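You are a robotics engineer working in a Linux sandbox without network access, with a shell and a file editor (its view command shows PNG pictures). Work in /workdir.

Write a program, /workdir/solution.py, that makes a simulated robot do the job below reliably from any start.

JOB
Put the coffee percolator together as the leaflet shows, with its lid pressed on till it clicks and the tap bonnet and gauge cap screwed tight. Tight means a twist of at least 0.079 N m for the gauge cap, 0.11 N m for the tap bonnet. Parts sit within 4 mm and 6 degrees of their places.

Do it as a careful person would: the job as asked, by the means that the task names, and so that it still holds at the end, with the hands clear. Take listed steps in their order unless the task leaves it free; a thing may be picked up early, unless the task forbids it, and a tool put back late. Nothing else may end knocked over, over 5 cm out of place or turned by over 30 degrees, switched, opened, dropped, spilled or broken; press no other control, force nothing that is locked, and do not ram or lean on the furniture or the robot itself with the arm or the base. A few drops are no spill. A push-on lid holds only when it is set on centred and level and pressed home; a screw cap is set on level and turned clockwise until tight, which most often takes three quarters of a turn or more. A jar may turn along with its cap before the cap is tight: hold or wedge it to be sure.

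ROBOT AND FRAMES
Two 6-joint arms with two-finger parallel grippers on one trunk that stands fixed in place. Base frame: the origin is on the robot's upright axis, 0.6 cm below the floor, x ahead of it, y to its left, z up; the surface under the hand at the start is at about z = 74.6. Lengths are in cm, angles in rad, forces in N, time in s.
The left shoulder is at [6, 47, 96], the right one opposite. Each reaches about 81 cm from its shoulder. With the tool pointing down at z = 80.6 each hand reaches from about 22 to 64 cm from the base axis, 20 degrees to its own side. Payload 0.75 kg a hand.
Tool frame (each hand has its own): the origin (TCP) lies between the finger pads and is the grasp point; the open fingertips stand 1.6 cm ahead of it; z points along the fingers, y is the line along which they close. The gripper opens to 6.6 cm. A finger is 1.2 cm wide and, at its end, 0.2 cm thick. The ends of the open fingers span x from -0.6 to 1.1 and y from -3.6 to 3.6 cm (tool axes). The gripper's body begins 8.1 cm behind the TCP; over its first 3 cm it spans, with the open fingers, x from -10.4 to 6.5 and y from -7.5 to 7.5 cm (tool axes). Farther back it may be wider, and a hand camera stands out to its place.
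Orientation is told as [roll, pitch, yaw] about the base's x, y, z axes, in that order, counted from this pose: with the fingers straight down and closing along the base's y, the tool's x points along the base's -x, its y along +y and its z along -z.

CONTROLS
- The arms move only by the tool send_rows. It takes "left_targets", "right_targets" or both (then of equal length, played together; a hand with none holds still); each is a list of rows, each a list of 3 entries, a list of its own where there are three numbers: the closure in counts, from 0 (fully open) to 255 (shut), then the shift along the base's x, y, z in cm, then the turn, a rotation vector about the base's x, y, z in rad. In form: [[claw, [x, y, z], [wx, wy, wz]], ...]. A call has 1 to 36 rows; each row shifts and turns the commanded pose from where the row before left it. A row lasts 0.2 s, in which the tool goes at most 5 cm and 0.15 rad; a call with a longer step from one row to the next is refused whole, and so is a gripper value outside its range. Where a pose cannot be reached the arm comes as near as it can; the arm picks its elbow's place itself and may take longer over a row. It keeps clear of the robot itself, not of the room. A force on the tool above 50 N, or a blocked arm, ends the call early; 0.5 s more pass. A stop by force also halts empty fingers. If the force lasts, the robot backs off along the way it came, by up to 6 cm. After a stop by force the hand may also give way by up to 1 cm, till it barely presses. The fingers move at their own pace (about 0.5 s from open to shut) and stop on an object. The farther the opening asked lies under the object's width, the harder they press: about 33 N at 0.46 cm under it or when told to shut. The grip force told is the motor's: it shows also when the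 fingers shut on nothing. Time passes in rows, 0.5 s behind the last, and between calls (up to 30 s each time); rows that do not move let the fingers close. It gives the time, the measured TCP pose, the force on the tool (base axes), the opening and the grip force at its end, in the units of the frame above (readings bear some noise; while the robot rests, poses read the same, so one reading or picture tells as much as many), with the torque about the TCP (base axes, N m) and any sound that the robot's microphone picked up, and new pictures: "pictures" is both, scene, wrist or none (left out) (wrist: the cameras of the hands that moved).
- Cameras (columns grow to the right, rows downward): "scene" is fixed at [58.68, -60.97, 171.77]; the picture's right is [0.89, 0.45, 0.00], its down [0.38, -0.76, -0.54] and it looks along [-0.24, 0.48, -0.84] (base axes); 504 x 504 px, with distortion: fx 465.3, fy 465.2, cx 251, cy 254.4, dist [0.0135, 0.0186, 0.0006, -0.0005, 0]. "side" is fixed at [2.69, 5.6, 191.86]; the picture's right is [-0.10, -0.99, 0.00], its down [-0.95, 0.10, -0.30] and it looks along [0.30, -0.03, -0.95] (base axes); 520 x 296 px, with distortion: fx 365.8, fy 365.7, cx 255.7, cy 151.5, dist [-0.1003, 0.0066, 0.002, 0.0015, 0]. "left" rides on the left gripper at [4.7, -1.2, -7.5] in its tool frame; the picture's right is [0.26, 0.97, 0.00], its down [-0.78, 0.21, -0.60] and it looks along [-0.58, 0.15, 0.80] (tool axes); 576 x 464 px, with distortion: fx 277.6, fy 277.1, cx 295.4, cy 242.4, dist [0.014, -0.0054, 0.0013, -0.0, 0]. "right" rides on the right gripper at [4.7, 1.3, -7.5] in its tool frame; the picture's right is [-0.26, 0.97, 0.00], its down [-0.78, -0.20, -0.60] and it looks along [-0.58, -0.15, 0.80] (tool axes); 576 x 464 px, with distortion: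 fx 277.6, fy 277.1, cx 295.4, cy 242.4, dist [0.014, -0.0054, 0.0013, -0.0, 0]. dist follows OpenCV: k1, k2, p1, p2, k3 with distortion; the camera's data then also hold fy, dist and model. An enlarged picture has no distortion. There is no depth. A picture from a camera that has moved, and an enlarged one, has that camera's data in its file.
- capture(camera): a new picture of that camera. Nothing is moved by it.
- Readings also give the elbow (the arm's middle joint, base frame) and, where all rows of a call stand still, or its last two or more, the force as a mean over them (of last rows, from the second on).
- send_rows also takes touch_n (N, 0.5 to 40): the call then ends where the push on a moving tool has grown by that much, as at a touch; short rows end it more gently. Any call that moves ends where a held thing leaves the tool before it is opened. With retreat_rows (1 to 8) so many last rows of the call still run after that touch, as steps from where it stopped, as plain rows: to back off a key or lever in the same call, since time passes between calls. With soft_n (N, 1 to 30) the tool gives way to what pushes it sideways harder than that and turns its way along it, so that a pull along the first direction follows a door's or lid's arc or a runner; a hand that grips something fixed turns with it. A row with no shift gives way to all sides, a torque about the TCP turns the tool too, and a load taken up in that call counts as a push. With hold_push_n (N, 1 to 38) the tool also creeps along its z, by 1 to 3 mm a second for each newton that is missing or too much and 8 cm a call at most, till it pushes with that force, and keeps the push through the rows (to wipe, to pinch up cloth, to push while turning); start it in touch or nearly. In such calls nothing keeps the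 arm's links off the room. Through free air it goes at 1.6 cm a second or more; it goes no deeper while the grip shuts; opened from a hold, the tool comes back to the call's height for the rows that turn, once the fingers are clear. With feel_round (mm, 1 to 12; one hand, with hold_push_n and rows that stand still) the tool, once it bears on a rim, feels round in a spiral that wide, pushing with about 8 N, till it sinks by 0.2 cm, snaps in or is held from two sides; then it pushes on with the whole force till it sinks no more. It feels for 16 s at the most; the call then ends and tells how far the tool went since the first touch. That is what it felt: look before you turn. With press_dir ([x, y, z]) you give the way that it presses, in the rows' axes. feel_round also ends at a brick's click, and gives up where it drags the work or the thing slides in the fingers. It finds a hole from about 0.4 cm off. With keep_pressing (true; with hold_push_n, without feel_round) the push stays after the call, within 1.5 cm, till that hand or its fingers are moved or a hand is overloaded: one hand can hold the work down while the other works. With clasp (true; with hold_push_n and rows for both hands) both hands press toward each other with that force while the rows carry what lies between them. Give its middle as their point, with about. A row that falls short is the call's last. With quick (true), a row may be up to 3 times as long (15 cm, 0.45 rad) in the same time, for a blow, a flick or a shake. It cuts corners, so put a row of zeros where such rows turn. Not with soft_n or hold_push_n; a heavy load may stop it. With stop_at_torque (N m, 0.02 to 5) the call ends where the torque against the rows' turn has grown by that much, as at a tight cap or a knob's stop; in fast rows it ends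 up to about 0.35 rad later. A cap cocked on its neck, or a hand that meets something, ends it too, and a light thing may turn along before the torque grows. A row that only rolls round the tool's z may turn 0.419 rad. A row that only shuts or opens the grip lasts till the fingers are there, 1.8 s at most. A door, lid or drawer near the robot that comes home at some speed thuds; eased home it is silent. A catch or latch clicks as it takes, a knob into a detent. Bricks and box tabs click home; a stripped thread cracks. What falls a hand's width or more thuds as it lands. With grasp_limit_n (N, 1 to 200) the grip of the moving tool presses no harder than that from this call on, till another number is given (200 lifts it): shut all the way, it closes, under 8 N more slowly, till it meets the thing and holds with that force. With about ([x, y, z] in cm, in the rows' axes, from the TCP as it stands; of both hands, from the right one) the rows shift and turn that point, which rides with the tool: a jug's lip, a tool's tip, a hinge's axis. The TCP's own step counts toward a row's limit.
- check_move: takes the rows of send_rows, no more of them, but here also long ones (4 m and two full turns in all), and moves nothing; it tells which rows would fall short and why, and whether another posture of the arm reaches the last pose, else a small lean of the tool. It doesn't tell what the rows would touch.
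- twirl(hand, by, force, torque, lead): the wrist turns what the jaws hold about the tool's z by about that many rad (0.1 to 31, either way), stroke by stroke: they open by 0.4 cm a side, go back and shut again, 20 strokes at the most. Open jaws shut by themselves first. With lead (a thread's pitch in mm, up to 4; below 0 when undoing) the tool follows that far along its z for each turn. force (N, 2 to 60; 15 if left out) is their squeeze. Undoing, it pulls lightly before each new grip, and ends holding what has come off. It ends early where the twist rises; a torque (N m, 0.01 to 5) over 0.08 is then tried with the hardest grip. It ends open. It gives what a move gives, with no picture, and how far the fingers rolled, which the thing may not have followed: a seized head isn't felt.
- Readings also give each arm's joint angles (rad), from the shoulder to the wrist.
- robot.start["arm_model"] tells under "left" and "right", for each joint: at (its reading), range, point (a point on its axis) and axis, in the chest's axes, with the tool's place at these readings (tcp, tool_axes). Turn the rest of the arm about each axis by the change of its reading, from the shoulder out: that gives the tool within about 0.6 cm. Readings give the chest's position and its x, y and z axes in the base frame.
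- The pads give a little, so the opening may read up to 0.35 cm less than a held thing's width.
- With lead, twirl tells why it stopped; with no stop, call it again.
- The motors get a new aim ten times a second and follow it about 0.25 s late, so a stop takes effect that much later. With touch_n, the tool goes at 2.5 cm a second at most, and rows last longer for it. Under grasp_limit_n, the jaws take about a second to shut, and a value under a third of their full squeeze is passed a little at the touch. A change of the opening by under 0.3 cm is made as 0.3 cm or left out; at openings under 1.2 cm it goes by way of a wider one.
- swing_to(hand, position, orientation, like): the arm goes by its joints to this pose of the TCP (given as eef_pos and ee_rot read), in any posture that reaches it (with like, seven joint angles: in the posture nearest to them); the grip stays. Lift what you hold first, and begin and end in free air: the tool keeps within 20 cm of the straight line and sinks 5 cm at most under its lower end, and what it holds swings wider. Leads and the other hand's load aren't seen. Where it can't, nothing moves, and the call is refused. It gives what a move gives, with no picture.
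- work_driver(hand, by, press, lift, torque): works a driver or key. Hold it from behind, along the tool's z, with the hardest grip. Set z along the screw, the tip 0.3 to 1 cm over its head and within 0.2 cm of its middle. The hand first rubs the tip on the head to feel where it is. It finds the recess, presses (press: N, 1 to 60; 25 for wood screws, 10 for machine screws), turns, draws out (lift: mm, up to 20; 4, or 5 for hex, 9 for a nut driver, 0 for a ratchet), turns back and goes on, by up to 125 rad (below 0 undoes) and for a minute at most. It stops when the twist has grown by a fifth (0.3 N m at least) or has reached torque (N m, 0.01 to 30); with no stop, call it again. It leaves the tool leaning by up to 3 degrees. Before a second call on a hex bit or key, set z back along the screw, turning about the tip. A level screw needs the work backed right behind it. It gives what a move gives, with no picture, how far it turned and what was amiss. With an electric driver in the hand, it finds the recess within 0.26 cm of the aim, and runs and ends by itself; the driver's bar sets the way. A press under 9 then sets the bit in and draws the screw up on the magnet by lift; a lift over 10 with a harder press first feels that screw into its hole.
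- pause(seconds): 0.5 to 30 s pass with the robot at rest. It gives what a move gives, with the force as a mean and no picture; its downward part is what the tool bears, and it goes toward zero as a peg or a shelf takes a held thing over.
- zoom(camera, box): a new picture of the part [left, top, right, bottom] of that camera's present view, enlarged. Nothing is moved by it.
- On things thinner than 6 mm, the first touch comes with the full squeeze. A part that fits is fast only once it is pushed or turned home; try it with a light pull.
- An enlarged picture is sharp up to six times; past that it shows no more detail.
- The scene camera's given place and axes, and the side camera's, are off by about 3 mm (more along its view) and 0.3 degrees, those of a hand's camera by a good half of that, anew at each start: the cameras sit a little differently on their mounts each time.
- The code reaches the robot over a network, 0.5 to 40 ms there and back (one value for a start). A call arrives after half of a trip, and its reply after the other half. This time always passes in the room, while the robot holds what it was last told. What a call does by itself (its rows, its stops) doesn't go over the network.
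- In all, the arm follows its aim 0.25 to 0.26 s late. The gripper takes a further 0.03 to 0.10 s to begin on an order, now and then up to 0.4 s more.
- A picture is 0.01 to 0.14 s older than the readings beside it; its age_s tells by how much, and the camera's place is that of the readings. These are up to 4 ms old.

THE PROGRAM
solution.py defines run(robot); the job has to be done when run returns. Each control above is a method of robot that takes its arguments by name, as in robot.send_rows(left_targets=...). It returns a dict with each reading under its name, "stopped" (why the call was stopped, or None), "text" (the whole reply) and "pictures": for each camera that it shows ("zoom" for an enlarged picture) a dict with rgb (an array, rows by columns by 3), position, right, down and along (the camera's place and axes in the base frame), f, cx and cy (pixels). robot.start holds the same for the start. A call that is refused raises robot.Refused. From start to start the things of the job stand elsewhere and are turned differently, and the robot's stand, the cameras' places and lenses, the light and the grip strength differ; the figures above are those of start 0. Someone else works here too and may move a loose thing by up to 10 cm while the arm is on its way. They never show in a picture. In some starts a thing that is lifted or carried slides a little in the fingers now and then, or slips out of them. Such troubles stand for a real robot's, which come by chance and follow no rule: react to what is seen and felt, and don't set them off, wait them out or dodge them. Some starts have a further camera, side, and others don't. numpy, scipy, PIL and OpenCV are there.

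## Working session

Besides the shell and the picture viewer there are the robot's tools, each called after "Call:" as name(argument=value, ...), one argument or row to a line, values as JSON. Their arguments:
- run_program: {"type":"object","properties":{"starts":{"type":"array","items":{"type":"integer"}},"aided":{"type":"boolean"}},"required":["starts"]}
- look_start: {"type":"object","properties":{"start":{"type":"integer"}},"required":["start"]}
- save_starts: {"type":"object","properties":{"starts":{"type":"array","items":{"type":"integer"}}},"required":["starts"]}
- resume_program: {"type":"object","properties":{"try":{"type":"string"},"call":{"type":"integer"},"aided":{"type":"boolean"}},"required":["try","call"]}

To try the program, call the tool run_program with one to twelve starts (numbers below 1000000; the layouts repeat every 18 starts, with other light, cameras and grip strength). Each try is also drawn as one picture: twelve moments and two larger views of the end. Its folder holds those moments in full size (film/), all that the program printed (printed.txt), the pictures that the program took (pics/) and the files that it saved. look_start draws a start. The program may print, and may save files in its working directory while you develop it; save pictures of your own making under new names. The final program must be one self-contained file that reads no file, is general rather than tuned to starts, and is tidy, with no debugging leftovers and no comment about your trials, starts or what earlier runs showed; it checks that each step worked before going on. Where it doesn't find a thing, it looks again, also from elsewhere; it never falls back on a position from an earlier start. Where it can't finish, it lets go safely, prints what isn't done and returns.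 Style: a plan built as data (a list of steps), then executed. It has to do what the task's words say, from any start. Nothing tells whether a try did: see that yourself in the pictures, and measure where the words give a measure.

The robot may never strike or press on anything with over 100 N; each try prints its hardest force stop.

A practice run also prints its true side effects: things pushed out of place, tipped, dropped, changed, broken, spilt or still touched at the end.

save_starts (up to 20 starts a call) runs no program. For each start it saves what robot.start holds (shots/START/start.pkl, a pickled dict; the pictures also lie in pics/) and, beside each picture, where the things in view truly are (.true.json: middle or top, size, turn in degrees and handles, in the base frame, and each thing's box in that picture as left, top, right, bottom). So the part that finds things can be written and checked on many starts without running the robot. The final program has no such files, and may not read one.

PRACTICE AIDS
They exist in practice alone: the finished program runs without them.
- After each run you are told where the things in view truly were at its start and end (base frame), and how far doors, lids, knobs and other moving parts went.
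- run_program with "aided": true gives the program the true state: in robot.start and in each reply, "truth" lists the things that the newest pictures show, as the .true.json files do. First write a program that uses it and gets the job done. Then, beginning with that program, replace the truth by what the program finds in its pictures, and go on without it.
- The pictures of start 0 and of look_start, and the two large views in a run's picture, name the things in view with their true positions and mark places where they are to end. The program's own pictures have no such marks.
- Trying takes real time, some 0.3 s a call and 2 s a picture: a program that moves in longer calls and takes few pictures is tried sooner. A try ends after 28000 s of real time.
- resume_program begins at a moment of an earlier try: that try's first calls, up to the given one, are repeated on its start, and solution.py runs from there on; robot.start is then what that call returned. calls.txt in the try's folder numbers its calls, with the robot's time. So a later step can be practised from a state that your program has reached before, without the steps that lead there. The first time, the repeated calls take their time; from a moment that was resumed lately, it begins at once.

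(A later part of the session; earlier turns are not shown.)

```bash
cd /workdir && wc -l parts/*.py && cat dry.py | head -250
```

```text
   106 parts/a_geometry.py
   241 parts/b_arm.py
   160 parts/c_view.py
   210 parts/d_shapes.py
    98 parts/d_things.py
   137 parts/e_fitting.py
   146 parts/e_search.py
   280 parts/f_planning.py
   150 parts/g_shop.py
   661 parts/h_skills.py
    52 parts/i_plan.py
  2241 total
"""dry.py first last [seed] [p_drop] : the program on ideal kinematics"""
from off import *
import json,traceback,builtins
def layout(n):
    T={}
    for f in glob.glob(f'shots/{n}/pics/*.true.json'):
        d=json.load(open(f))
        for t in (d['things'] if isinstance(d,dict) else d): T.setdefault(t['name']+('' if t['name']!='leaflet' else 'LR'[t['centre'][1]<0]),t)
    return T

import off
G=off.__dict__
class Refused(Exception): pass
class World: pass
Wd=World()
class Robot:
    Refused=Refused
    def __init__(s,n): s.start=pickle.load(open(f'shots/{n}/start.pkl','rb'))
def true_of(shape):
    if shape is LIDDED_POT: shape=POT
    if shape in Wd.on: return Thing(shape,true_of(POT).pose@Wd.on[shape])
    if Wd.held and Wd.held[1] is shape: return Thing(shape,Wd.held[0].pose@Wd.held[2])
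    return Wd.things[shape]
def scatter(shop,shape,at,sd,keep=False):
    for k in range(999):
        rests=[r for r in shape.rests if r.steady and not (shape is STEM and not r.tilt)]
        spot=np.r_[at[:2]+Wd.rng.normal(size=2)*(sd+k*.02),shop.table]
        t=resting(shape,rests[Wd.rng.integers(len(rests))],spot,Wd.rng.uniform(0,7)); t.pose=t.pose@frame(axes=about(Z,Wd.rng.uniform(0,7)))
        if keep: t=Thing(shape,shifted(Wd.things[shape].pose,(spot-at)*[1,1,0]))
        oth=shop.fixtures()+[o for s,o in Wd.things.items() if s is not shape]
        loc=carry(inverse(shop.bench.pose),spot[None])[0]
        if loc[0]>2 and abs(loc[1])<58 and (loc[0]<27 or abs(loc[1])<16) and distance_to(oth,outline_points(t)).min()>.05 and min(norm((o.place-spot)[:2])-min(o.shape.radius,8) for o in oth[2:])>0 and min(t.distance(outline_points(o)).min() for o in oth[2:])>0.05: break
    Wd.things[shape]=t
class Dry(Workshop):
    def send(s,changes,rest,**o):
        Wd.calls+=1; Wd.time+=.5+.2*(rest+len(next(iter(changes.values())))); who=[f.name for f in traceback.extract_stack()]
        for arm,ch in changes.items():
            qs=arm.motors+np.array(ch)
            if s.bench is not None:
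                hs=Wd.held[1] if Wd.held and Wd.held[0] is arm else None
                if hs and OPEN*(1-arm.claw/255)>arm.opening+.3:
                    t=true_of(hs); Wd.held=None; seat=SEAT.get(hs)
                    if seat and norm((t.place-carry(true_of(POT).pose,seat.x*X[None])[0])[:2])<.6 and t.place[2]>s.table+4: Wd.on[hs]=frame((seat.x,0,seat.home))
                    else: t.pose[2,3]+=s.table-outline_points(t)[:,2].min(); Wd.things[hs]=t
                    hs=None
                if not hs:
                    arm.opening=OPEN*(1-arm.claw/255)
                    if arm.claw==255:
                        pad=carry(arm.pose,PAD[None])[0]
                        d,sh,g=min(((norm(carry(true_of(sh).pose,np.array([p]))[0]-pad),sh,g) for sh in ORDER_OF_SEARCH for g in sh.grips+sh.spare_grips for p in [g.place,sh.height*Z-g.place][:1+sh.reversible]),key=lambda x:x[0])
                        if d<1: Wd.held=(arm,sh,inverse(arm.pose)@true_of(sh).pose); Wd.things.pop(sh,0); Wd.on.pop(sh,0); arm.opening=g.width-.15; hs=sh
                if hs not in (None,POT) and 'go' in who and len(qs)>4 and Wd.rng.random()<Wd.p and Wd.drops<3:
                    k=Wd.rng.integers(len(qs)); qs=qs[:k+1]; drop=True
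                else: drop=False
                qq=np.concatenate([np.linspace(a,b,4)[1:] for a,b in zip(np.r_[arm.motors[None],qs],qs)])
                for t in s.fixtures()+[true_of(sh) for sh in ORDER_OF_SEARCH if sh is not hs]:
                    c=clearance(arm,qq,s.riding_points(arm) if 'go' in who else hand_points(arm,arm.opening),[t]).min()
                    if c<(.3 if 'tour' in who else -.16): Wd.hits.setdefault((t.shape.name,arm.side,'/'.join(w for w in who[4:-1] if w not in ('play','swing','glide','put_on','travel','urge'))),round(c,2))
                arm.motors=arm.command=qs[-1]; arm.slack=np.zeros(6); arm.twist=1; arm.squeeze=30*bool(hs)
                if drop:
                    at=true_of(hs).middle; Wd.held=None; scatter(s,hs,at,4); arm.opening=0; Wd.drops+=1; raise Trouble('DROP %s'%true_of(hs).middle[:2].round())
        if 'press_home' in who: s.has_clicked=True
        stopped=None
        if 'stop_at_torque' in o: Wd.rolls+=1; stopped=Wd.rolls%7==0
        return dict(stopped=stopped,text='')
    def go(s,arm,pose):
        try: super().go(arm,pose)
        except Trouble as e:
            if 'DROP' not in str(e) and not Wd.nw:
                Wd.nw=1; pts=s.riding_points(arm)
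                for q in (arm.joints,arm.solve(pose)): builtins.print('     NOWAY',[f.name for f in traceback.extract_stack()][-4:-1],arm.forward(q)[:3,3],q,min((round(float(clearance(arm,q,pts,[t])),2),t.shape.name) for t in s.obstacles()),arm.load and arm.load.shape.name)
                pickle.dump((arm.side,arm.joints,arm.solve(pose),pts,[(t.shape.name,t.pose) for t in s.obstacles()],s.table),open('v/noway_%d.pkl'%Wd.n,'wb'))
            raise
    def look(s,arm,points=None,margin=0):
        Wd.calls+=1; Wd.pics+=1; c=arm.pose@arm.mount
        return View(arm,dict(rgb=np.zeros((464,576,3),np.uint8),position=c[:3,3],right=c[:3,0],down=c[:3,1],along=c[:3,2],**arm.lens))
    def survey(s,doubted=None):
        s.bench=Wd.bench
        class V(dict):
            def __missing__(s,k): return s
        sw=s.swing; s.swing=lambda *a,**k:(sw(*a,**k),V())[1]; G['View'],v=(lambda *a:0),View
        try: s.tour()
        finally: G['View']=v; del s.swing
        s.things={sh:Thing(sh,t.pose.copy()) for sh,t in Wd.things.items() if sh not in s.fitted}
def dry_fit(thing,views,leeway,others=()):
    t=true_of(thing.shape); n=sum(x.weights.sum() for x in sightings(thing,views,others,thing.place,np.zeros((1,6))))
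    if norm(t.middle-thing.middle)>1.2: return Fit(thing)
    return Fit(Thing(thing.shape,shifted(thing.pose,(t.middle-thing.middle)*[1,1,leeway.shifts[2]>.05])),2*thing.shape.sure*n/max(n,25*len(views)),n)
G['fit']=dry_fit; G['has_its_colour']=lambda *a:True; G['best_spin']=lambda t,*a:t; G['DEAD_BAND']=np.zeros(6)
_pu=pick_up
def pu(shop,plan): Wd.costs.append('%s%s%.0f'%(plan.thing.shape.name.split()[-1][:4],plan.arm.side[0].upper(),plan.cost)); _pu(shop,plan)
G['pick_up']=pu
SEAT={p[2].part:p[2] for p in PLAN if len(p)>2}
def dry(n,seed=0,p=0,sd=0):
    T=layout(n); W=true_things(T); z=W[POT].place[2]
    if HOLDER not in W: W[HOLDER]=Thing(HOLDER,frame([*W[TUBE].place[:2],z]))
    k=[k for k in T if 'leaf' in k]
    if k: sg=1 if k[0][-1]=='L' else -1; B=frame([*T[k[0]]['centre'][:2],z],about(Z,(T[k[0]]['yaw']+90*sg)*DEG))@frame((-37,-37*sg,0))
    else: B=frame(W[POT].place-31*X)
    Wd.__dict__.update(things=W,on={},held=None,bench=Thing(BENCH,B),calls=0,costs=[],nw=0,n=n,pics=0,time=0,hits={},rolls=0,p=p,drops=0,rng=np.random.default_rng(seed*100+n))
    W[BONNET].pose=W[BONNET].pose@frame(axes=about(Z,Wd.rng.uniform(0,7)))
    shop=Dry(Robot(n)); t0=time.time(); out=[]
    if sd:
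        shop.bench=Wd.bench
        for sh in SEAT:
            if sh is not TUBE and Wd.rng.random()<.3: scatter(shop,sh,W[sh].middle,sd,True)
        shop.bench=None
    G['print']=lambda m:out.append(m); G['Workshop']=lambda r:shop
    PLAN[0]=(PLAN[0][0],Dry.survey)
    run(None)
    print(n,seed,'FAIL' if out[-1].startswith('Not') else 'ok','cpu %.0f'%(time.time()-t0),'pot',true_of(POT).place[:2].round(),round(bearing(true_of(POT).pose[:3,0])/DEG),'tap in %.0f'%carry(inverse(B)@true_of(POT).pose,TAP_X*X[None])[0,0],'drops',Wd.drops,'picks',len(Wd.costs),*[c for c in Wd.costs if c[-2].isdigit() or c[-1] in '789'],flush=True)
    for m in dict.fromkeys(out):
        if m.startswith('Trouble') and ('DROP' not in m or out[-1].startswith('Not')): print('    ',m[24:])
    for k,v in Wd.hits.items(): print('     HIT',*k,v)
    if out[-1].startswith('Not'):
        pickle.dump((Wd.bench.pose,{s.name:t.pose for s,t in Wd.things.items()},{s.name:p for s,p in Wd.on.items()}),open(f'v/fail_{n}_{seed}.pkl','wb'))
    return shop
BY={s.name:s for s in ORDER_OF_SEARCH}
def failed(n,seed=0):
    B,T,O=pickle.load(open(f'v/fail_{n}_{seed}.pkl','rb')); s=Dry(Robot(n)); s.bench=Thing(BENCH,B); s.things={BY[k]:Thing(BY[k],p) for k,p in T.items()}; s.fitted={BY[k]:p for k,p in O.items()}; return s
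def top(shop,k=4.5):
    im=np.full((int(62*k),int(130*k),3),255,np.uint8)
    for t in [shop.bench]+shop.obstacles():
        c=(255,0,0) if t.shape in (SEAL,SPRING,CAP,BONNET,TUBE,STEM) else (0,0,0) if t.shape in ORDER_OF_SEARCH else (150,150,220)
        for p in outline_points(t): cv2.circle(im,(int((65-p[1])*k),int((75-p[0])*k)),1,c,-1)
    return im
if __name__=='__main__':
    a=[eval(x) for x in sys.argv[1:]]
    for n in range(a[0],a[1]+1): dry(n,*a[2:])
```

```bash
cd /workdir && cat parts/f_planning.py
```

```text
# --------------------------------------------------------------------------- keeping clear

HAND_BLOCKS = [Block((0, 0, -9.0), (4.0, 15.0, 3.1)), Block((-0.9, 0, -12), (4.8, 4.0, 6.0)),
               Block((-4.1, 0, -9.8), (4.4, 4.0, 2.4), -25 * DEG), Block((-8.4, 0, -11.7), (4.4, 5.2, 3.0), -25 * DEG)]


@functools.lru_cache(64)
def hand_points(arm, opening):
    """Points on the outline of a hand in its tool frame."""
    camera = Block((5.2, math.copysign(1.35, arm.mount[1, 3]), -8.2), (1.8, 2.0, 1.8), -37 * DEG)
    edges = [np.linspace(piece[:4], piece[4:], 1 + int(piece[0, 2] - piece[4, 2]), endpoint=False).reshape(-1, 3)
             for piece in finger_pieces(opening)]
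    return np.concatenate(edges + [block.points(1.4, faces=True) for block in HAND_BLOCKS + [camera]])


def clearance(arm, q, points, things):
    """The least distance of an arm, with the given points riding on its tool, from the things.

    The points of the hand's body count as balls, so that no thin wall passes between them.
    """
    tool = arm.forward(q)
    outline = carry(tool, points)
    wrist = tool[..., :3, 3] - arm.hand * tool[..., :3, 2]
    links = np.concatenate([np.linspace(wrist + 4 * tool[..., :3, 2], wrist, 2, axis=-2),
                            np.linspace(wrist, arm.elbow(q), 10, axis=-2)], -2)
    hand = (distance_to(things, outline) - 0.55 * (points[:, 2] < -6.9)).min(-1)
    return np.minimum(hand, 2 * (distance_to(things, links).min(-1) - 3.5))


def cheapest_path(lengths, start, choose_end):
    """The nodes of a graph from the start to the end that is chosen by the costs of getting there; none if cut off."""
    totals, before = csgraph.dijkstra(lengths, directed=False, indices=start, return_predecessors=True)
    way = [choose_end(totals)]
    while way[0] != start and way[0] >= 0:
        way.insert(0, before[way[0]])
    return way if way[0] == start else []


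def way_stations(arm, start, goal):
    """Joint angles over and behind the straight way from the start to the goal."""
    for q in np.linspace(start, goal, 5):
        pose, out = arm.forward(q), heading(q[0])
        for up, back, tip in [(3, 0, 0), (7, 0, 0), (7, 5, 0), (12, 1, 0), (17, 4, 0), (17, 4, 0.3), (24, 0, 0),
                              (14, 12, 0), (24, 10, 0), (32, 12, 0), (2, 10, 0)]:
            yield arm.solve(frame(pose[:3, 3] + up * Z - back * out, about(np.cross(out, Z), tip) @ pose[:3, :3]))
        yield arm.solve(backed(pose, APPROACH))
        yield np.array([q[0], -0.35, 1.6, 0, 1.6, q[5]])


def escape(arm, q, room):
    """Joint angles that lead step by step out of a tight place, upward and toward the shoulder."""
    random = np.random.default_rng(0)
    for stride in np.linspace(0.7, 2.0, 14):
        tries = q + stride * random.uniform(-1, 1, (70, 6)) * [0.03, 0.04, 0.07, 0.1, 0.1, 0.15]
        worth = np.minimum(room(tries), 3) + 0.15 * arm.forward(tries)[:, 2, 3] - 5 * tries[:, 1]
        q = tries[np.argmax(worth + 100 * np.minimum(arm.margin(tries) - 0.02, 0))]
        yield q


def find_way(arm, goal, points, things, table):
    """Joint angles by way of which an arm gets to its goal with room to spare, or None."""
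    def room(q):
        return np.minimum(clearance(arm, q, points, things), carry(arm.forward(q), points)[..., 2].min(-1) - table)

    def shortest(stations, spare):
        stations = np.array(stations)
        nodes = np.r_[ends, stations[(arm.margin(stations) > 0) & is_clear(stations, spare)]]
        places = arm.forward(nodes)[:, :3, 3]
        lengths, checked = norm(places[:, None] - places) + 4 * norm(nodes[:, None] - nodes) + 3, set()
        while len(way := cheapest_path(lengths, 0, lambda totals: 1)):
            for a, b in zip(way, way[1:]):
                q = np.linspace(nodes[a], nodes[b], 3 + int(lengths[a, b] / min(spare, 1.2)))
                if (a, b) not in checked and not all(is_clear(q[first::4], spare).all() for first in (2, 0, 1, 3)):
                    lengths[a, b] = lengths[b, a] = np.inf
                    break
                checked.add((a, b))
            else:
                return nodes[way[1:]]
        return None

    def is_clear(q, spare):
        away = norm(arm.forward(q)[:, None, :3, 3] - arm.forward(ends)[:, :3, 3])
        return room(q) >= np.minimum(spare, (room_at_ends - 0.15 + min(0.12, 0.08 * spare) * away).min(1))

    ends = np.array([arm.joints, goal])
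    room_at_ends, stations = room(ends), list(way_stations(arm, *ends))
    way = shortest(stations, 2.5)
    if way is None:
        stations += [q for end in ends for q in escape(arm, end, room)]
    for spare in (1.5, 0.6):
        way = shortest(stations, spare) if way is None else way
    return way


# --------------------------------------------------------------------------- choosing grasps and places

PAD = np.array([0.33, 0, 1.25])
PITCHES, MAX_LEAN = np.arange(-180, 180, 7.5) * DEG, 74 * DEG
TURNS = frame(axes=about(Z, np.arange(0, 360, 15) * DEG))
APPROACH = 6.0


def grasps(grip, pitches, pad=PAD):
    """Poses of the tool in a thing's frame, by pitch about the line of closing and by turn about the thing's axis."""
    axes = about(Z, np.array(grip.turns) * DEG) @ about(Y, pitches)[:, None] @ FINGERS_DOWN
    return frame(grip.place, axes) @ frame(-pad)


def backed(pose, by):
    return pose @ frame(-by * Z)


def lean(pose):
    return angle_between(pose[..., :3, 2], -Z)


def strain(arm, poses, points, things, table, reserve=1.0):
    """How awkward each pose of the tool is for the arm; infinite where it lacks a reserve of reach or of room."""
    q = arm.solve(poses)
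    margin = arm.margin(q)
    usable = (margin > 0.05 * reserve) & (lean(poses) < MAX_LEAN - 0.1 * reserve)
    usable[usable] = (carry(poses[usable], points)[..., 2] + 0.05 * points[:, 2]).min(-1) > table + 0.04
    room = clearance(arm, q[usable], points, things)
    cost = np.full(usable.shape, np.inf)
    awkwardness = 0.5 / np.clip(room, 0.1, 3) + 0.12 / margin[usable] + 0.4 * np.abs(q[usable, 3])
    cost[usable] = np.where(room > 0.3 * reserve - 0.15, awkwardness, np.inf)
    return cost


def worst_strain(arm, stages, *setting):
    """The greatest strain over the stages of each move."""
    cost = np.zeros(stages[0].shape[:-2])
    for poses in stages:
        left = np.isfinite(cost)
        if left.any():
            cost[left] = np.maximum(cost[left], strain(arm, poses[left], *setting))
    return cost


def picking_strain(arm, thing, grip, grasp, others, table):
    """How awkward each grasp is; one that has been tried at this place before counts as worse."""
    poses, points = thing.pose @ grasp, hand_points(arm, min(grip.width + grip.gape, OPEN))
    stages = poses, backed(poses, APPROACH), shifted(poses, 4 * Z), backed(poses, APPROACH / 2)
    cost = worst_strain(arm, stages, points, others, table) + 10 * np.abs(poses[..., 2, 1])
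    cost += sum(2 * np.exp(-np.sum(((poses - tried) * [2, 2, 2, 0.4]) ** 2, (-2, -1))) for tried in arm.tried)
    left = np.isfinite(cost)
    cost[left] += np.where(thing.shape.distance(carry(grasp[left], points)).min(-1) > 0.05, 0, np.inf)
    return cost


def placing_strain(arm, grip, poses, heights, *setting):
    points = hand_points(arm, grip.width + grip.berth)
    return worst_strain(arm, [shifted(poses, height * Z) for height in heights], points, *setting)


@dataclass
class Carry:
    """A way to take a thing somewhere: the tool's pose in the thing's frame is its grasp."""
    cost: float
    arm: Arm = None
    thing: Thing = None
    grip: Grip = None
    grasp: np.ndarray = None


def pickings(arms, thing, grips, others, table, on_axis=False):
    """For each arm, grip and pitch, the least awkward way to lift the thing, best first; none if the pot covers it."""
    ends, ways = [thing], []
    raised = carry(shifted(thing.pose, np.outer((0, 1.5, 3, 4.5), Z)), thing.shape.points)
    gaps = distance_to([other for other in others if other.shape is POT], raised).min(1)
    if gaps.min() < min(gaps[0] - 0.3, 0.7):
        return ways
    if thing.shape.reversible and thing.axis[2] < 0.9:
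        ends.append(Thing(thing.shape, thing.pose @ frame(thing.shape.height * Z, about(X, math.pi))))
    for arm, end, grip in itertools.product(arms, ends, grips):
        options = grasps(grip, np.zeros(1), PAD * Z) if on_axis else grasps(grip, PITCHES)
        for costs, choices in zip(picking_strain(arm, end, grip, options, others, table), options):
            if np.isfinite(costs.min()):
                ways.append(Carry(costs.min() + 3 / grip.gape, arm, end, grip, choices[costs.argmin()]))
    return sorted(ways, key=lambda way: way.cost)


def plan_carry(ways, goal, drop, others, table):
    """The best of the ways to lift a thing with which it can also be lowered onto the goal from so high above."""
    best = Carry(np.inf)
    for way in ways:
        poses = goal @ TURNS @ way.grasp
        costs = way.cost + 3 * lean(poses) ** 2 + 10 * np.abs(poses[:, 2, 1])
        hopeful = costs < best.cost
        costs = costs[hopeful] + placing_strain(way.arm, way.grip, poses[hopeful], (0, drop, drop / 2), others, table)
        if costs.min(initial=np.inf) < best.cost:
            best = replace(way, cost=costs.min())
    return best


def free_spots(thing, arms, bench, others):
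    """Places on the table with room for the thing, some way apart; the handiest come first."""
    radius = thing.shape.radius
    x, y = np.meshgrid(np.arange(radius + 4, TABLE_DEPTH, 2.0), np.arange(-50, 51, 2.0))
    spots = carry(bench.pose, np.stack([x, y, 0 * x], -1).reshape(-1, 3))
    ring = radius * heading(np.arange(0, math.tau, 0.4))
    points = np.concatenate([share * ring + height * Z for share in (0.3, 1) for height in (0.3, 7, 15)])
    room = distance_to(others, spots[:, None] + points).min(1)
    stretch = np.min([np.abs(norm((spots - arm.shoulder)[:, :2]) - 40) for arm in arms], axis=0)
    costs = np.where(room > 1.5, 0.1 * norm(spots - thing.place) + 0.1 * stretch - room, np.inf)
    chosen = []
    while np.isfinite(costs.min()):
        chosen.append(spots[costs.argmin()])
        costs[norm(spots - chosen[-1]) < 4.5] = np.inf
    return chosen


POT_WALL = np.concatenate([8.3 * heading(np.arange(0, math.tau, 0.15)) + height * Z for height in (0.3, 5, 19)])
POT_FITTINGS = POT.points[norm(POT.points[:, :2]) > 9][::5]


def crowding(poses, thing, room=8.0):
    """By how much the wall or the tap of the pot in these poses leaves less room round a thing than a hand needs."""
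    x, y, _ = np.moveaxis(carry(inverse(poses), thing.middle[None])[..., 0, :], -1, 0)
    extent = norm((carry(thing.pose, thing.shape.points) - thing.middle)[:, :2]).max()
    return np.maximum(room + max(extent - 4, 0) - np.minimum(np.hypot(x, y) - 7, np.hypot(x - np.clip(x, 0, TAP_X), y)), 0)


def pot_route(pot, bench, fixed, loose, shortfall):
    """Poses through which the pot slides to where the shortfall is least and its tap is over the table.

    It crosses loose things only if it must, and stays put if there is little to gain.
    """
    steps = np.meshgrid(np.arange(-17, 4) * 1.5, np.arange(-15, 16) * 1.5, np.arange(-22, 23) * 10 * DEG, indexing="ij")
    states = np.stack(steps, -1)

    def poses_at(values):
        return frame(pot.place + values * [1, 1, 0], about(Z, values[..., 2]) @ pot.pose[:3, :3])

    def room(things):
        fittings = np.array([distance_to(things, carry(slab, POT_FITTINGS)).min(-1) for slab in poses])
        return np.minimum(distance_to(things, carry(poses[:, :, :1], POT_WALL)).min(-1), 0.7 * fittings).ravel()

    poses, start = poses_at(states), norm(states).argmin()
    from_edge = carry(inverse(bench.pose), poses[..., :3, 3].reshape(-1, 3))[:, 0] - 8.3
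    firm, soft = np.minimum(room(fixed), from_edge), room(loose)
    toll = 1 + np.maximum(2.5 - np.minimum(firm, soft), 0) ** 2 + 15 * (soft < 0.9)
    toll[firm < min(0.9, firm[start] - 0.1)] = 1e6
    pairs = cKDTree(states.reshape(-1, 3) / [1.5, 1.5, 10 * DEG]).query_pairs(1.8, output_type="ndarray").T
    lengths = norm(np.subtract(*states.reshape(-1, 3)[pairs]) * [1, 1, 8]) * toll[pairs].mean(0)
    overhang = np.maximum(5 - carry(inverse(bench.pose) @ poses, TAP_X * X[None])[..., 0, 0], 0)
    at_end = 3 * toll + (20 * shortfall(poses) + 4 * overhang + 2 * sum(crowding(poses, thing) ** 2 for thing in loose)).ravel()
    at_end[start] -= 40
    way = cheapest_path(coo_matrix((lengths, pairs), (toll.size,) * 2), start, lambda totals: np.argmin(totals + at_end))
    route = states.reshape(-1, 3)[way]
    route[1:-1] = (route[:-2] + 2 * route[1:-1] + route[2:]) / 4
    return poses_at(route)


def unpushed_count(route, grip):
    """How many poses of its route the pot gets through before a push on a handle, high up, might tip it."""
    places = carry(route, np.array([grip.place]))[:, 0, :2]
    pushes = np.sum(np.diff(places, axis=0) * unit(route[:, :2, 3] - places)[1:], -1)
    return len(route) if grip is TAP_GRIP else 1 + int(np.sum(np.cumsum(np.maximum(pushes, 0)) < 1.2))


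def plan_drag(arms, route, riders, others, table):
    """The grasp that takes the pot farthest along its route, and the number of poses it gets through."""
    best, reached, pot = Carry(np.inf), 0, Thing(POT, route[0])
    tap_is_covered = any(rider.shape is BONNET for rider in riders)
    for arm, grip in itertools.product(arms, POT.grips[tap_is_covered:]):
        options, points = grasps(grip, PITCHES[np.abs(PITCHES) < 46 * DEG]).reshape(-1, 4, 4), hand_points(arm, OPEN)
        room = distance_to([pot, *riders], carry(pot.pose @ options, points[points[:, 2] < -3])).min(-1)
        cost = picking_strain(arm, pot, grip, options, riders + others, table) + 12 * np.maximum(1.8 - room, 0)
        cost += grip.place[2] / 3 + 3 * options[:, 2, 2]
        safe = unpushed_count(route, grip)
        for grasp, first in zip(options[np.isfinite(cost)], cost[np.isfinite(cost)]):
            along = placing_strain(arm, grip, route @ grasp, (0, 3), others, table)
            for count in np.minimum(np.cumprod(along < 3).sum(), [safe, len(route)]):
                total = first + along[:count].max(initial=0) + len(route) - count + 4 * (count < len(route)) + 30 * (count > safe)
                if count > 1 and total < best.cost:
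                    best, reached = Carry(total, arm, pot, grip, grasp), count
    return best, reached
```

```bash
cd /workdir && sed -n 1,340p parts/h_skills.py
```

```text
# --------------------------------------------------------------------------- taking hold and letting go

def outline_points(thing):
    return carry(thing.pose, thing.shape.points)


def held(arm):
    return Thing(arm.load.shape, arm.pose @ arm.load.pose)


def has_lost_load(arm):
    return arm.opening < arm.load.grip.width - 0.6


def tool_at(arm, pose, height):
    """The pose of the tool with the held part so high above a pose."""
    return shifted(pose, height * Z) @ inverse(arm.load.pose)


def height_over(arm, pose):
    return held(arm).place[2] - pose[2, 3]


def adapted_grasp(shop, plan, thing):
    """The tool's pose for a planned grasp of the thing as it is seen now.

    It turns along with the thing as far as there is room, and keeps the fingertips off the table.
    """
    wanted, planned = (each.pose @ plan.grasp @ frame(PAD) for each in (thing, plan.thing))
    poses, points = frame(wanted[:3, 3], between(wanted, planned, (0, 0.5, 1))[:, :3, :3]) @ frame(-PAD), shop.riding_points(plan.arm)
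    table = min(outline_points(thing)[:, 2].min(), shop.table + 0.4)
    poses = shifted(poses, np.outer(np.maximum(table + 0.3 - carry(poses, points)[..., 2].min(-1), 0), Z))
    usable = np.isfinite(strain(plan.arm, poses, points, shop.obstacles(thing.shape), table, 0.0))
    if not usable.any():
        raise Trouble(f"there is no room to take hold of the {thing.shape.name}")
    return poses[usable][0]


def take_hold(shop, plan):
    """Closes the hand on a thing, making sure on the way in that it is still there."""
    arm, thing, grip = plan.arm, plan.thing, plan.grip
    others, views = shop.obstacles(thing.shape), []
    arm.set_opening(grip.width + grip.gape)
    arm.tried.append(thing.pose @ plan.grasp)
    shop.travel(arm, backed(thing.pose @ plan.grasp, APPROACH))
    for back in (APPROACH, 2.5, 0.0):
        if views:
            shop.settle(arm, backed(adapted_grasp(shop, plan, thing), back), PAD, 0.1 + 0.1 * back)
        views.append(shop.look(arm, outline_points(thing)))
        thing = fit(plan.thing, views, resting_leeway(thing, 0.3, 0.03), others).thing
        shown = fit(thing, views[-1:], JUST_THERE, others)
        if shown.expected > 20 and shown.share < 0.75 * thing.shape.sure:
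            raise Trouble(f"the {thing.shape.name} is no longer where it was seen")
    close_on(shop, arm, thing, grip)


def close_on(shop, arm, thing, grip):
    """Shuts the fingers on the thing between them, which they centre and square."""
    pose = inverse(arm.pose) @ thing.pose
    shop.grip(arm, 0)
    if abs(arm.opening - grip.width + 0.15) > 0.45:
        raise Trouble(f"the fingers close to {arm.opening:.1f} cm, which is not the {thing.shape.name}'s width")
    held_at = carry(pose, np.array([grip.place]))[0]
    square = turn_onto(pose[:3, 2], unit(pose[:3, 2] * [1, 0, 1]))
    arm.load = Load(thing.shape, grip, frame(held_at * [1, 0, 1], square) @ frame(-held_at) @ pose)


def pick_up(shop, plan):
    arm = plan.arm
    take_hold(shop, plan)
    arm.load.taken_from, arm.load.taken_with = held(arm).pose, arm.pose
    del shop.things[plan.thing.shape]
    shop.glide(arm, shifted(arm.pose, 4 * Z), pace=0.7, rest=2)
    check_load(shop, arm)


def check_load(shop, arm):
    """Finds how the part sits between the fingers now; a black one shows less clearly against them."""
    load, part = arm.load, held(arm)
    if has_lost_load(arm):
        raise Trouble(f"the {load.shape.name} has left the fingers")
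    view = shop.look(arm, outline_points(part))
    pads = view.tool @ frame(carry(load.pose, np.array([load.grip.place]))[0])
    firm, slid = Leeway((0.08, 0.03, 0.05), (0.01, 0.02, 0), pads), Leeway((0.3, 0.03, 0.45), (0.01, 0.12, 0), pads)
    result = fit_firmly(part, [view], firm, slid)
    if result.share < load.shape.sure * (0.75 if load.shape.colour == "black" else 1):
        raise Trouble(f"the {load.shape.name} doesn't show between the fingers")
    load.pose = inverse(view.tool) @ result.thing.pose


def sink(shop, arm, pose, aim, enough, stride, stir=0.15):
    """Lowers the held part to a height over a pose, step by step, while the wrist keeps its foot in line.

    Where it bears on something before it is low enough, it is stirred under that light touch to find its way.
    """
    foot, radii, behind, gain = arm.load.pose[:3, 3], [stir, 2 * stir], 0.0, 0.9
    reach = max(norm((arm.pose[:3, 3] - arm.shoulder)[:2]), 40)
    while (height := height_over(arm, pose)) > aim:
        step, touch = 0, 0.011 * reach + 0.6 * (arm.force[2] < 3)
        if behind < touch:
            step = min(stride, height - aim + 0.15, stride + touch - 0.2 - behind)
            lower = arm.solve(shifted(arm.pose, -step * Z))
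            steered = arm.nudged(lower, foot, gain * (pose[:3, 3] - held(arm).place))
            shop.urge(arm, np.linspace(0, steered - arm.joints, 3 + int(step / 0.3))[1:])
        elif radii and height > enough:
            shop.stir(arm, foot, radii.pop(0))
        else:
            break
        behind, gain = max(behind + step - height + height_over(arm, pose), 0), 0.5
    return height


def let_go(shop, arm, rise=4.0):
    shop.grip(arm, arm.load.grip.width + arm.load.grip.berth)
    arm.load = None
    shop.glide(arm, shifted(arm.pose, rise * Z), pace=0.7, rest=2)


def best_turn(shop, arm, load, goal, drop, wound_up=False):
    """The goal of a held part, turned about its axis as suits the arm best."""
    goals = goal @ TURNS
    poses = goals @ inverse(load.pose)
    cost = placing_strain(arm, load.grip, poses, (0, drop, drop / 2), shop.obstacles(load.shape), shop.table, 0.0)
    if not np.isfinite(cost.min()):
        raise Trouble(f"the {load.shape.name} can't be put down the way it sits in the fingers")
    return goals[np.argmin(cost + 10 * np.abs(poses[:, 2, 1]) + wound_up * arm.solve(poses)[:, 5])]


def set_down(shop, arm, pose):
    shop.travel(arm, tool_at(arm, pose, 4.5))
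    check_load(shop, arm)
    shop.settle(arm, tool_at(arm, pose, 3.2), arm.load.pose[:3, 3], 0.15)
    shop.glide(arm, tool_at(arm, pose, 1.0), pace=0.4, rest=2)
    sink(shop, arm, pose, -0.4, np.inf, 0.4)
    shop.things[arm.load.shape] = Thing(arm.load.shape, frame([*held(arm).place[:2], pose[2, 3]], pose[:3, :3]))
    let_go(shop, arm)


def put_back(shop, arm):
    """Returns the held part to where it was taken from; if it sits askew in the fingers, by touch alone."""
    load = arm.load
    try:
        check_load(shop, arm)
        goal = best_turn(shop, arm, load, load.taken_from, 4.5)
    except Trouble:
        load.pose = inverse(load.taken_with) @ load.taken_from
        shop.travel(arm, tool_at(arm, load.taken_from, 3 + load.shape.radius))
        sink(shop, arm, load.taken_from, 0.3, np.inf, 0.6)
        let_go(shop, arm)
    else:
        set_down(shop, arm, goal)


def withdraw(shop, arm):
    """Opens a hand and takes it out of the way."""
    shop.grip(arm, arm.opening + 1.2 * (arm.squeeze > 2))
    arm.load = None
    for way in (-APPROACH * arm.pose[:3, 2], 5 * Z, 5 * Z):
        q = arm.solve(shifted(arm.pose, np.linspace(0, way, 6)))
        room = clearance(arm, q, shop.riding_points(arm), shop.obstacles())
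        if arm.margin(q[-1]) > 0 and room.min() > min(room[0] - 0.3, 0.3):
            shop.play({arm: q[1:]})
    shop.park(arm)


def free_hands(shop):
    """Puts back what is being carried and withdraws both hands."""
    for arm in shop.arms:
        if arm.load and arm.load.taken_from is not None and not has_lost_load(arm):
            put_back(shop, arm)
        if shop.things and not is_parked(arm):
            withdraw(shop, arm)


# --------------------------------------------------------------------------- bringing things within reach

def shortfall(shop, seat, poses):
    """By how much the seat of the pot in these poses and its part are beyond the easy reach of one arm.

    Any lack of room for a hand that turns over a screw neck adds to it.
    """
    def beyond(places, arm, reach):
        return np.maximum(norm((places - arm.shoulder)[..., :2]) - reach, 0)

    seats, part = carry(poses, seat.x * X[None])[..., 0, :], shop.things[seat.part].middle
    costs = [(beyond(seats, arm, 52 if seat.x else 58), beyond(part, arm, 54)) for arm in shop.arms]
    lack = np.min([to_seat + to_part for to_seat, to_part in costs], axis=0) - min(to_part for _, to_part in costs)
    if seat.twist:
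        sweep = 6.5 * heading(np.arange(0, math.tau, 0.7)) + (seat.depth + 15) * Z
        lack += 2.5 * (FAR - distance_to(shop.fixtures(), seats[..., None, :] + sweep).min(-1))
    return lack


def slide_pot(shop, seat, room=0.0, urgency=0.7):
    """Slides the pot to where this seat, and if possible the later ones, are easy to reach, with room round the part.

    First it clears the way.
    """
    def all_shortfalls(poses):
        return 3 * crowding(poses, shop.things[seat.part], room) + sum(
            (urgency if other is seat else 0.15) * shortfall(shop, other, poses) for other in SEATS if other.part in shop.things)

    fixed = shop.fixtures() + [thing for thing in shop.things.values() if not thing.shape.grips]
    loose = [thing for thing in shop.things.values() if thing.shape.grips and thing is not shop.pot]
    route = pot_route(shop.pot, shop.bench, fixed, loose, all_shortfalls)
    for thing in loose:
        crossed = thing.distance(carry(route, np.r_[POT_WALL, POT_FITTINGS])).min(1)
        if crossed.min() < min(0.5, crossed[0]) or crowding(route[-1], thing) > max(4, crowding(route[0], thing)):
            for plan, goal in itertools.islice(stopovers(shop, thing, route), 1):
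                move_on_table(shop, plan, goal)
    while len(route) > 1:
        route = drag_pot(shop, route)


def lead_pot(shop, arm, poses):
    """Leads the hand that holds the pot through poses; returns whether it got through, as it backs off if the pot tips.

    At a handle the hand keeps its height, which keeps the pot upright.
    At the tap it eases upward as it feels itself bearing down, which would jam the pot.
    """
    level, upright, lift = arm.pose[2, 3], arm.pose, 0.0
    for stretch in poses.reshape(-1, 4, 4, 4):
        shop.play({arm: arm.solve(shifted(stretch, lift * Z))}, touching=True)
        rise = arm.pose[2, 3] - level
        if rise > 1.6 or norm(arm.force) > 35:
            shop.glide(arm, upright, pace=0.5, touching=True)
            return False
        if rise < 0.4:
            upright = arm.pose
        if arm.load.grip is TAP_GRIP:
            lift = np.clip(lift + 0.15 * (arm.force[2] - 2), 0, 1.5)
        else:
            lift = np.clip(lift - 0.8 * rise, -1.5, 1.5)
    return True


def drag_pot(shop, route):
    """Takes the pot as far along its route as one grasp can; returns the rest of the route."""
    plan, count = plan_drag(shop.arms, route, shop.on_pot(), shop.obstacles(POT, *shop.fitted), shop.table)
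    if not (arm := plan.arm):
        raise Trouble("no hand can take hold of the pot")
    take_hold(shop, plan)
    poses = np.concatenate([between(a, b, (0.25, 0.5, 0.75, 1)) for a, b in zip(route, route[1:count])])
    poses[:, 2, 3] = (arm.pose @ inverse(plan.grasp) @ frame(plan.grip.place))[2, 3] - plan.grip.place[2]
    if not lead_pot(shop, arm, poses @ plan.grasp):
        count = len(route)
    reached = held(arm).pose
    shop.things[POT] = Thing(POT, frame([*reached[:2, 3], shop.pot.place[2]], about(Z, bearing(reached[:3, 0]))))
    let_go(shop, arm)
    shop.glide(arm, backed(arm.pose, 2), rest=3)
    check_swivel(shop, [shop.look(arm)], plan.grip.place)
    return np.concatenate([shop.pot.pose[None], route[count:]])


def check_swivel(shop, views, place):
    """Finds how far the pot has swivelled about the place at which it was held."""
    pivot = carry(shop.pot.pose, np.array([place]))[0]
    leeway = Leeway((0.3, 0.3, 0), (0, 0, 0.07), frame(pivot))
    results = [fit(moved(shop.pot, pivot, turn * np.eye(6)[5]), views, leeway, shop.obstacles(POT))
               for turn in np.linspace(-0.9, 0.9, 9)]
    shop.things[POT] = max(results, key=lambda result: result.share * (result.expected + 1) ** 0.25).thing
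    check_pot(shop, views, 0.3)


def check_pot(shop, views, shift, rise=0.0):
    narrow, wide = (Leeway((far, far, rise), (0, 0, far / 15)) for far in (shift, 0.8))
    result = fit_firmly(shop.pot, views, narrow, wide, shop.obstacles(POT))
    if result.share < POT.sure:
        raise Trouble("the pot is no longer where it was seen")
    shop.things[POT] = result.thing


def plan_fetch(shop, thing, seat):
    """The best way to take a part from where it is straight to its seat."""
    others = shop.obstacles(thing.shape)
    ways = pickings(shop.arms, thing, thing.shape.grips, others, shop.table, on_axis=bool(seat.twist))
    return plan_carry(ways, shop.pot.pose @ frame((seat.x, 0, seat.depth)), seat.over - seat.depth, others, shop.table)


def ways_to_shift(shop, thing):
    grips = thing.shape.grips + thing.shape.spare_grips
    narrow = [replace(grip, gape=0.9) for grip in grips]
    return pickings(shop.arms, thing, grips + narrow, shop.obstacles(thing.shape), shop.table)


def stopovers(shop, thing, route):
    """Ways to stand a part, or else to lay it, on a free spot off the pot's route, each with the part as it is then."""
    shape, others, ways = thing.shape, shop.obstacles(thing.shape), ways_to_shift(shop, thing)
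    spots = free_spots(thing, shop.arms, shop.bench, others + [Thing(POT, pose) for pose in route[:0:-3]])
    rests = sorted((rest for rest in shape.rests if rest.steady), key=lambda rest: rest.tilt)
    for rest, spot in itertools.product(rests, spots):
        goals = [resting(shape, rest, spot, yaw) for yaw in np.arange(0, 360 if rest.tilt else 1, 30) * DEG]
        options = [(plan_carry(ways, goal.pose, 4.5, others, shop.table), goal) for goal in goals
                   if distance_to(others, outline_points(goal)).min() > 1.4 and crowding(route[-1], goal) < 3]
        yield from sorted((option for option in options if option[0].arm), key=lambda option: option[0].cost)


def move_on_table(shop, plan, goal):
    pick_up(shop, plan)
    set_down(shop, plan.arm, best_turn(shop, plan.arm, plan.arm.load, goal.pose, 4.5))


def plan_next_leg(shop, seat):
    """The best way to take a part to its seat, or on to a spot from which it gets there more easily.

    Returns the plan, and the part as it is on that spot or None.
    """
    def onward_cost(part):
        if part.axis[2] < 0.9 and seat.twist:
            upright = Thing(part.shape, frame([*part.middle[:2], shop.table]))
            standing_up = plan_carry(ways_to_shift(shop, part), upright.pose, 4.5, shop.obstacles(part.shape), shop.table)
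            return 3 + standing_up.cost + onward_cost(upright)
        spins = TURNS[:max(part.shape.period // 15, 1)]
        return max(plan_fetch(shop, Thing(part.shape, pose), seat).cost for pose in part.pose @ spins)

    direct = plan_fetch(shop, shop.things[seat.part], seat)
    options = [(direct.cost, direct, None)]
    for plan, goal in stopovers(shop, shop.things[seat.part], shop.pot.pose[None]) if direct.cost > 9 else ():
        if np.isfinite(cost := plan.cost + onward_cost(goal) + 1):
            options.append((cost, plan, goal))
        if len(options) > 6 or cost < 9:
            break
    return min(options, key=lambda option: option[0])[1:]


def bring_near(shop, seat):
    """Moves the pot and the part about until a hand can take the part straight to its seat; returns how."""
    if seat.part not in shop.things:
        raise Trouble(f"the {seat.part.name} is not to be seen on the table")
    if shortfall(shop, seat, shop.pot.pose) > 3:
        slide_pot(shop, seat)
    for number in range(5):
        plan, goal = plan_next_leg(shop, seat)
        if goal:
            move_on_table(shop, plan, goal)
        elif plan.arm:
            return plan
        elif ways_to_shift(shop, shop.things[seat.part]) and shortfall(shop, seat, shop.pot.pose) > 3:
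```

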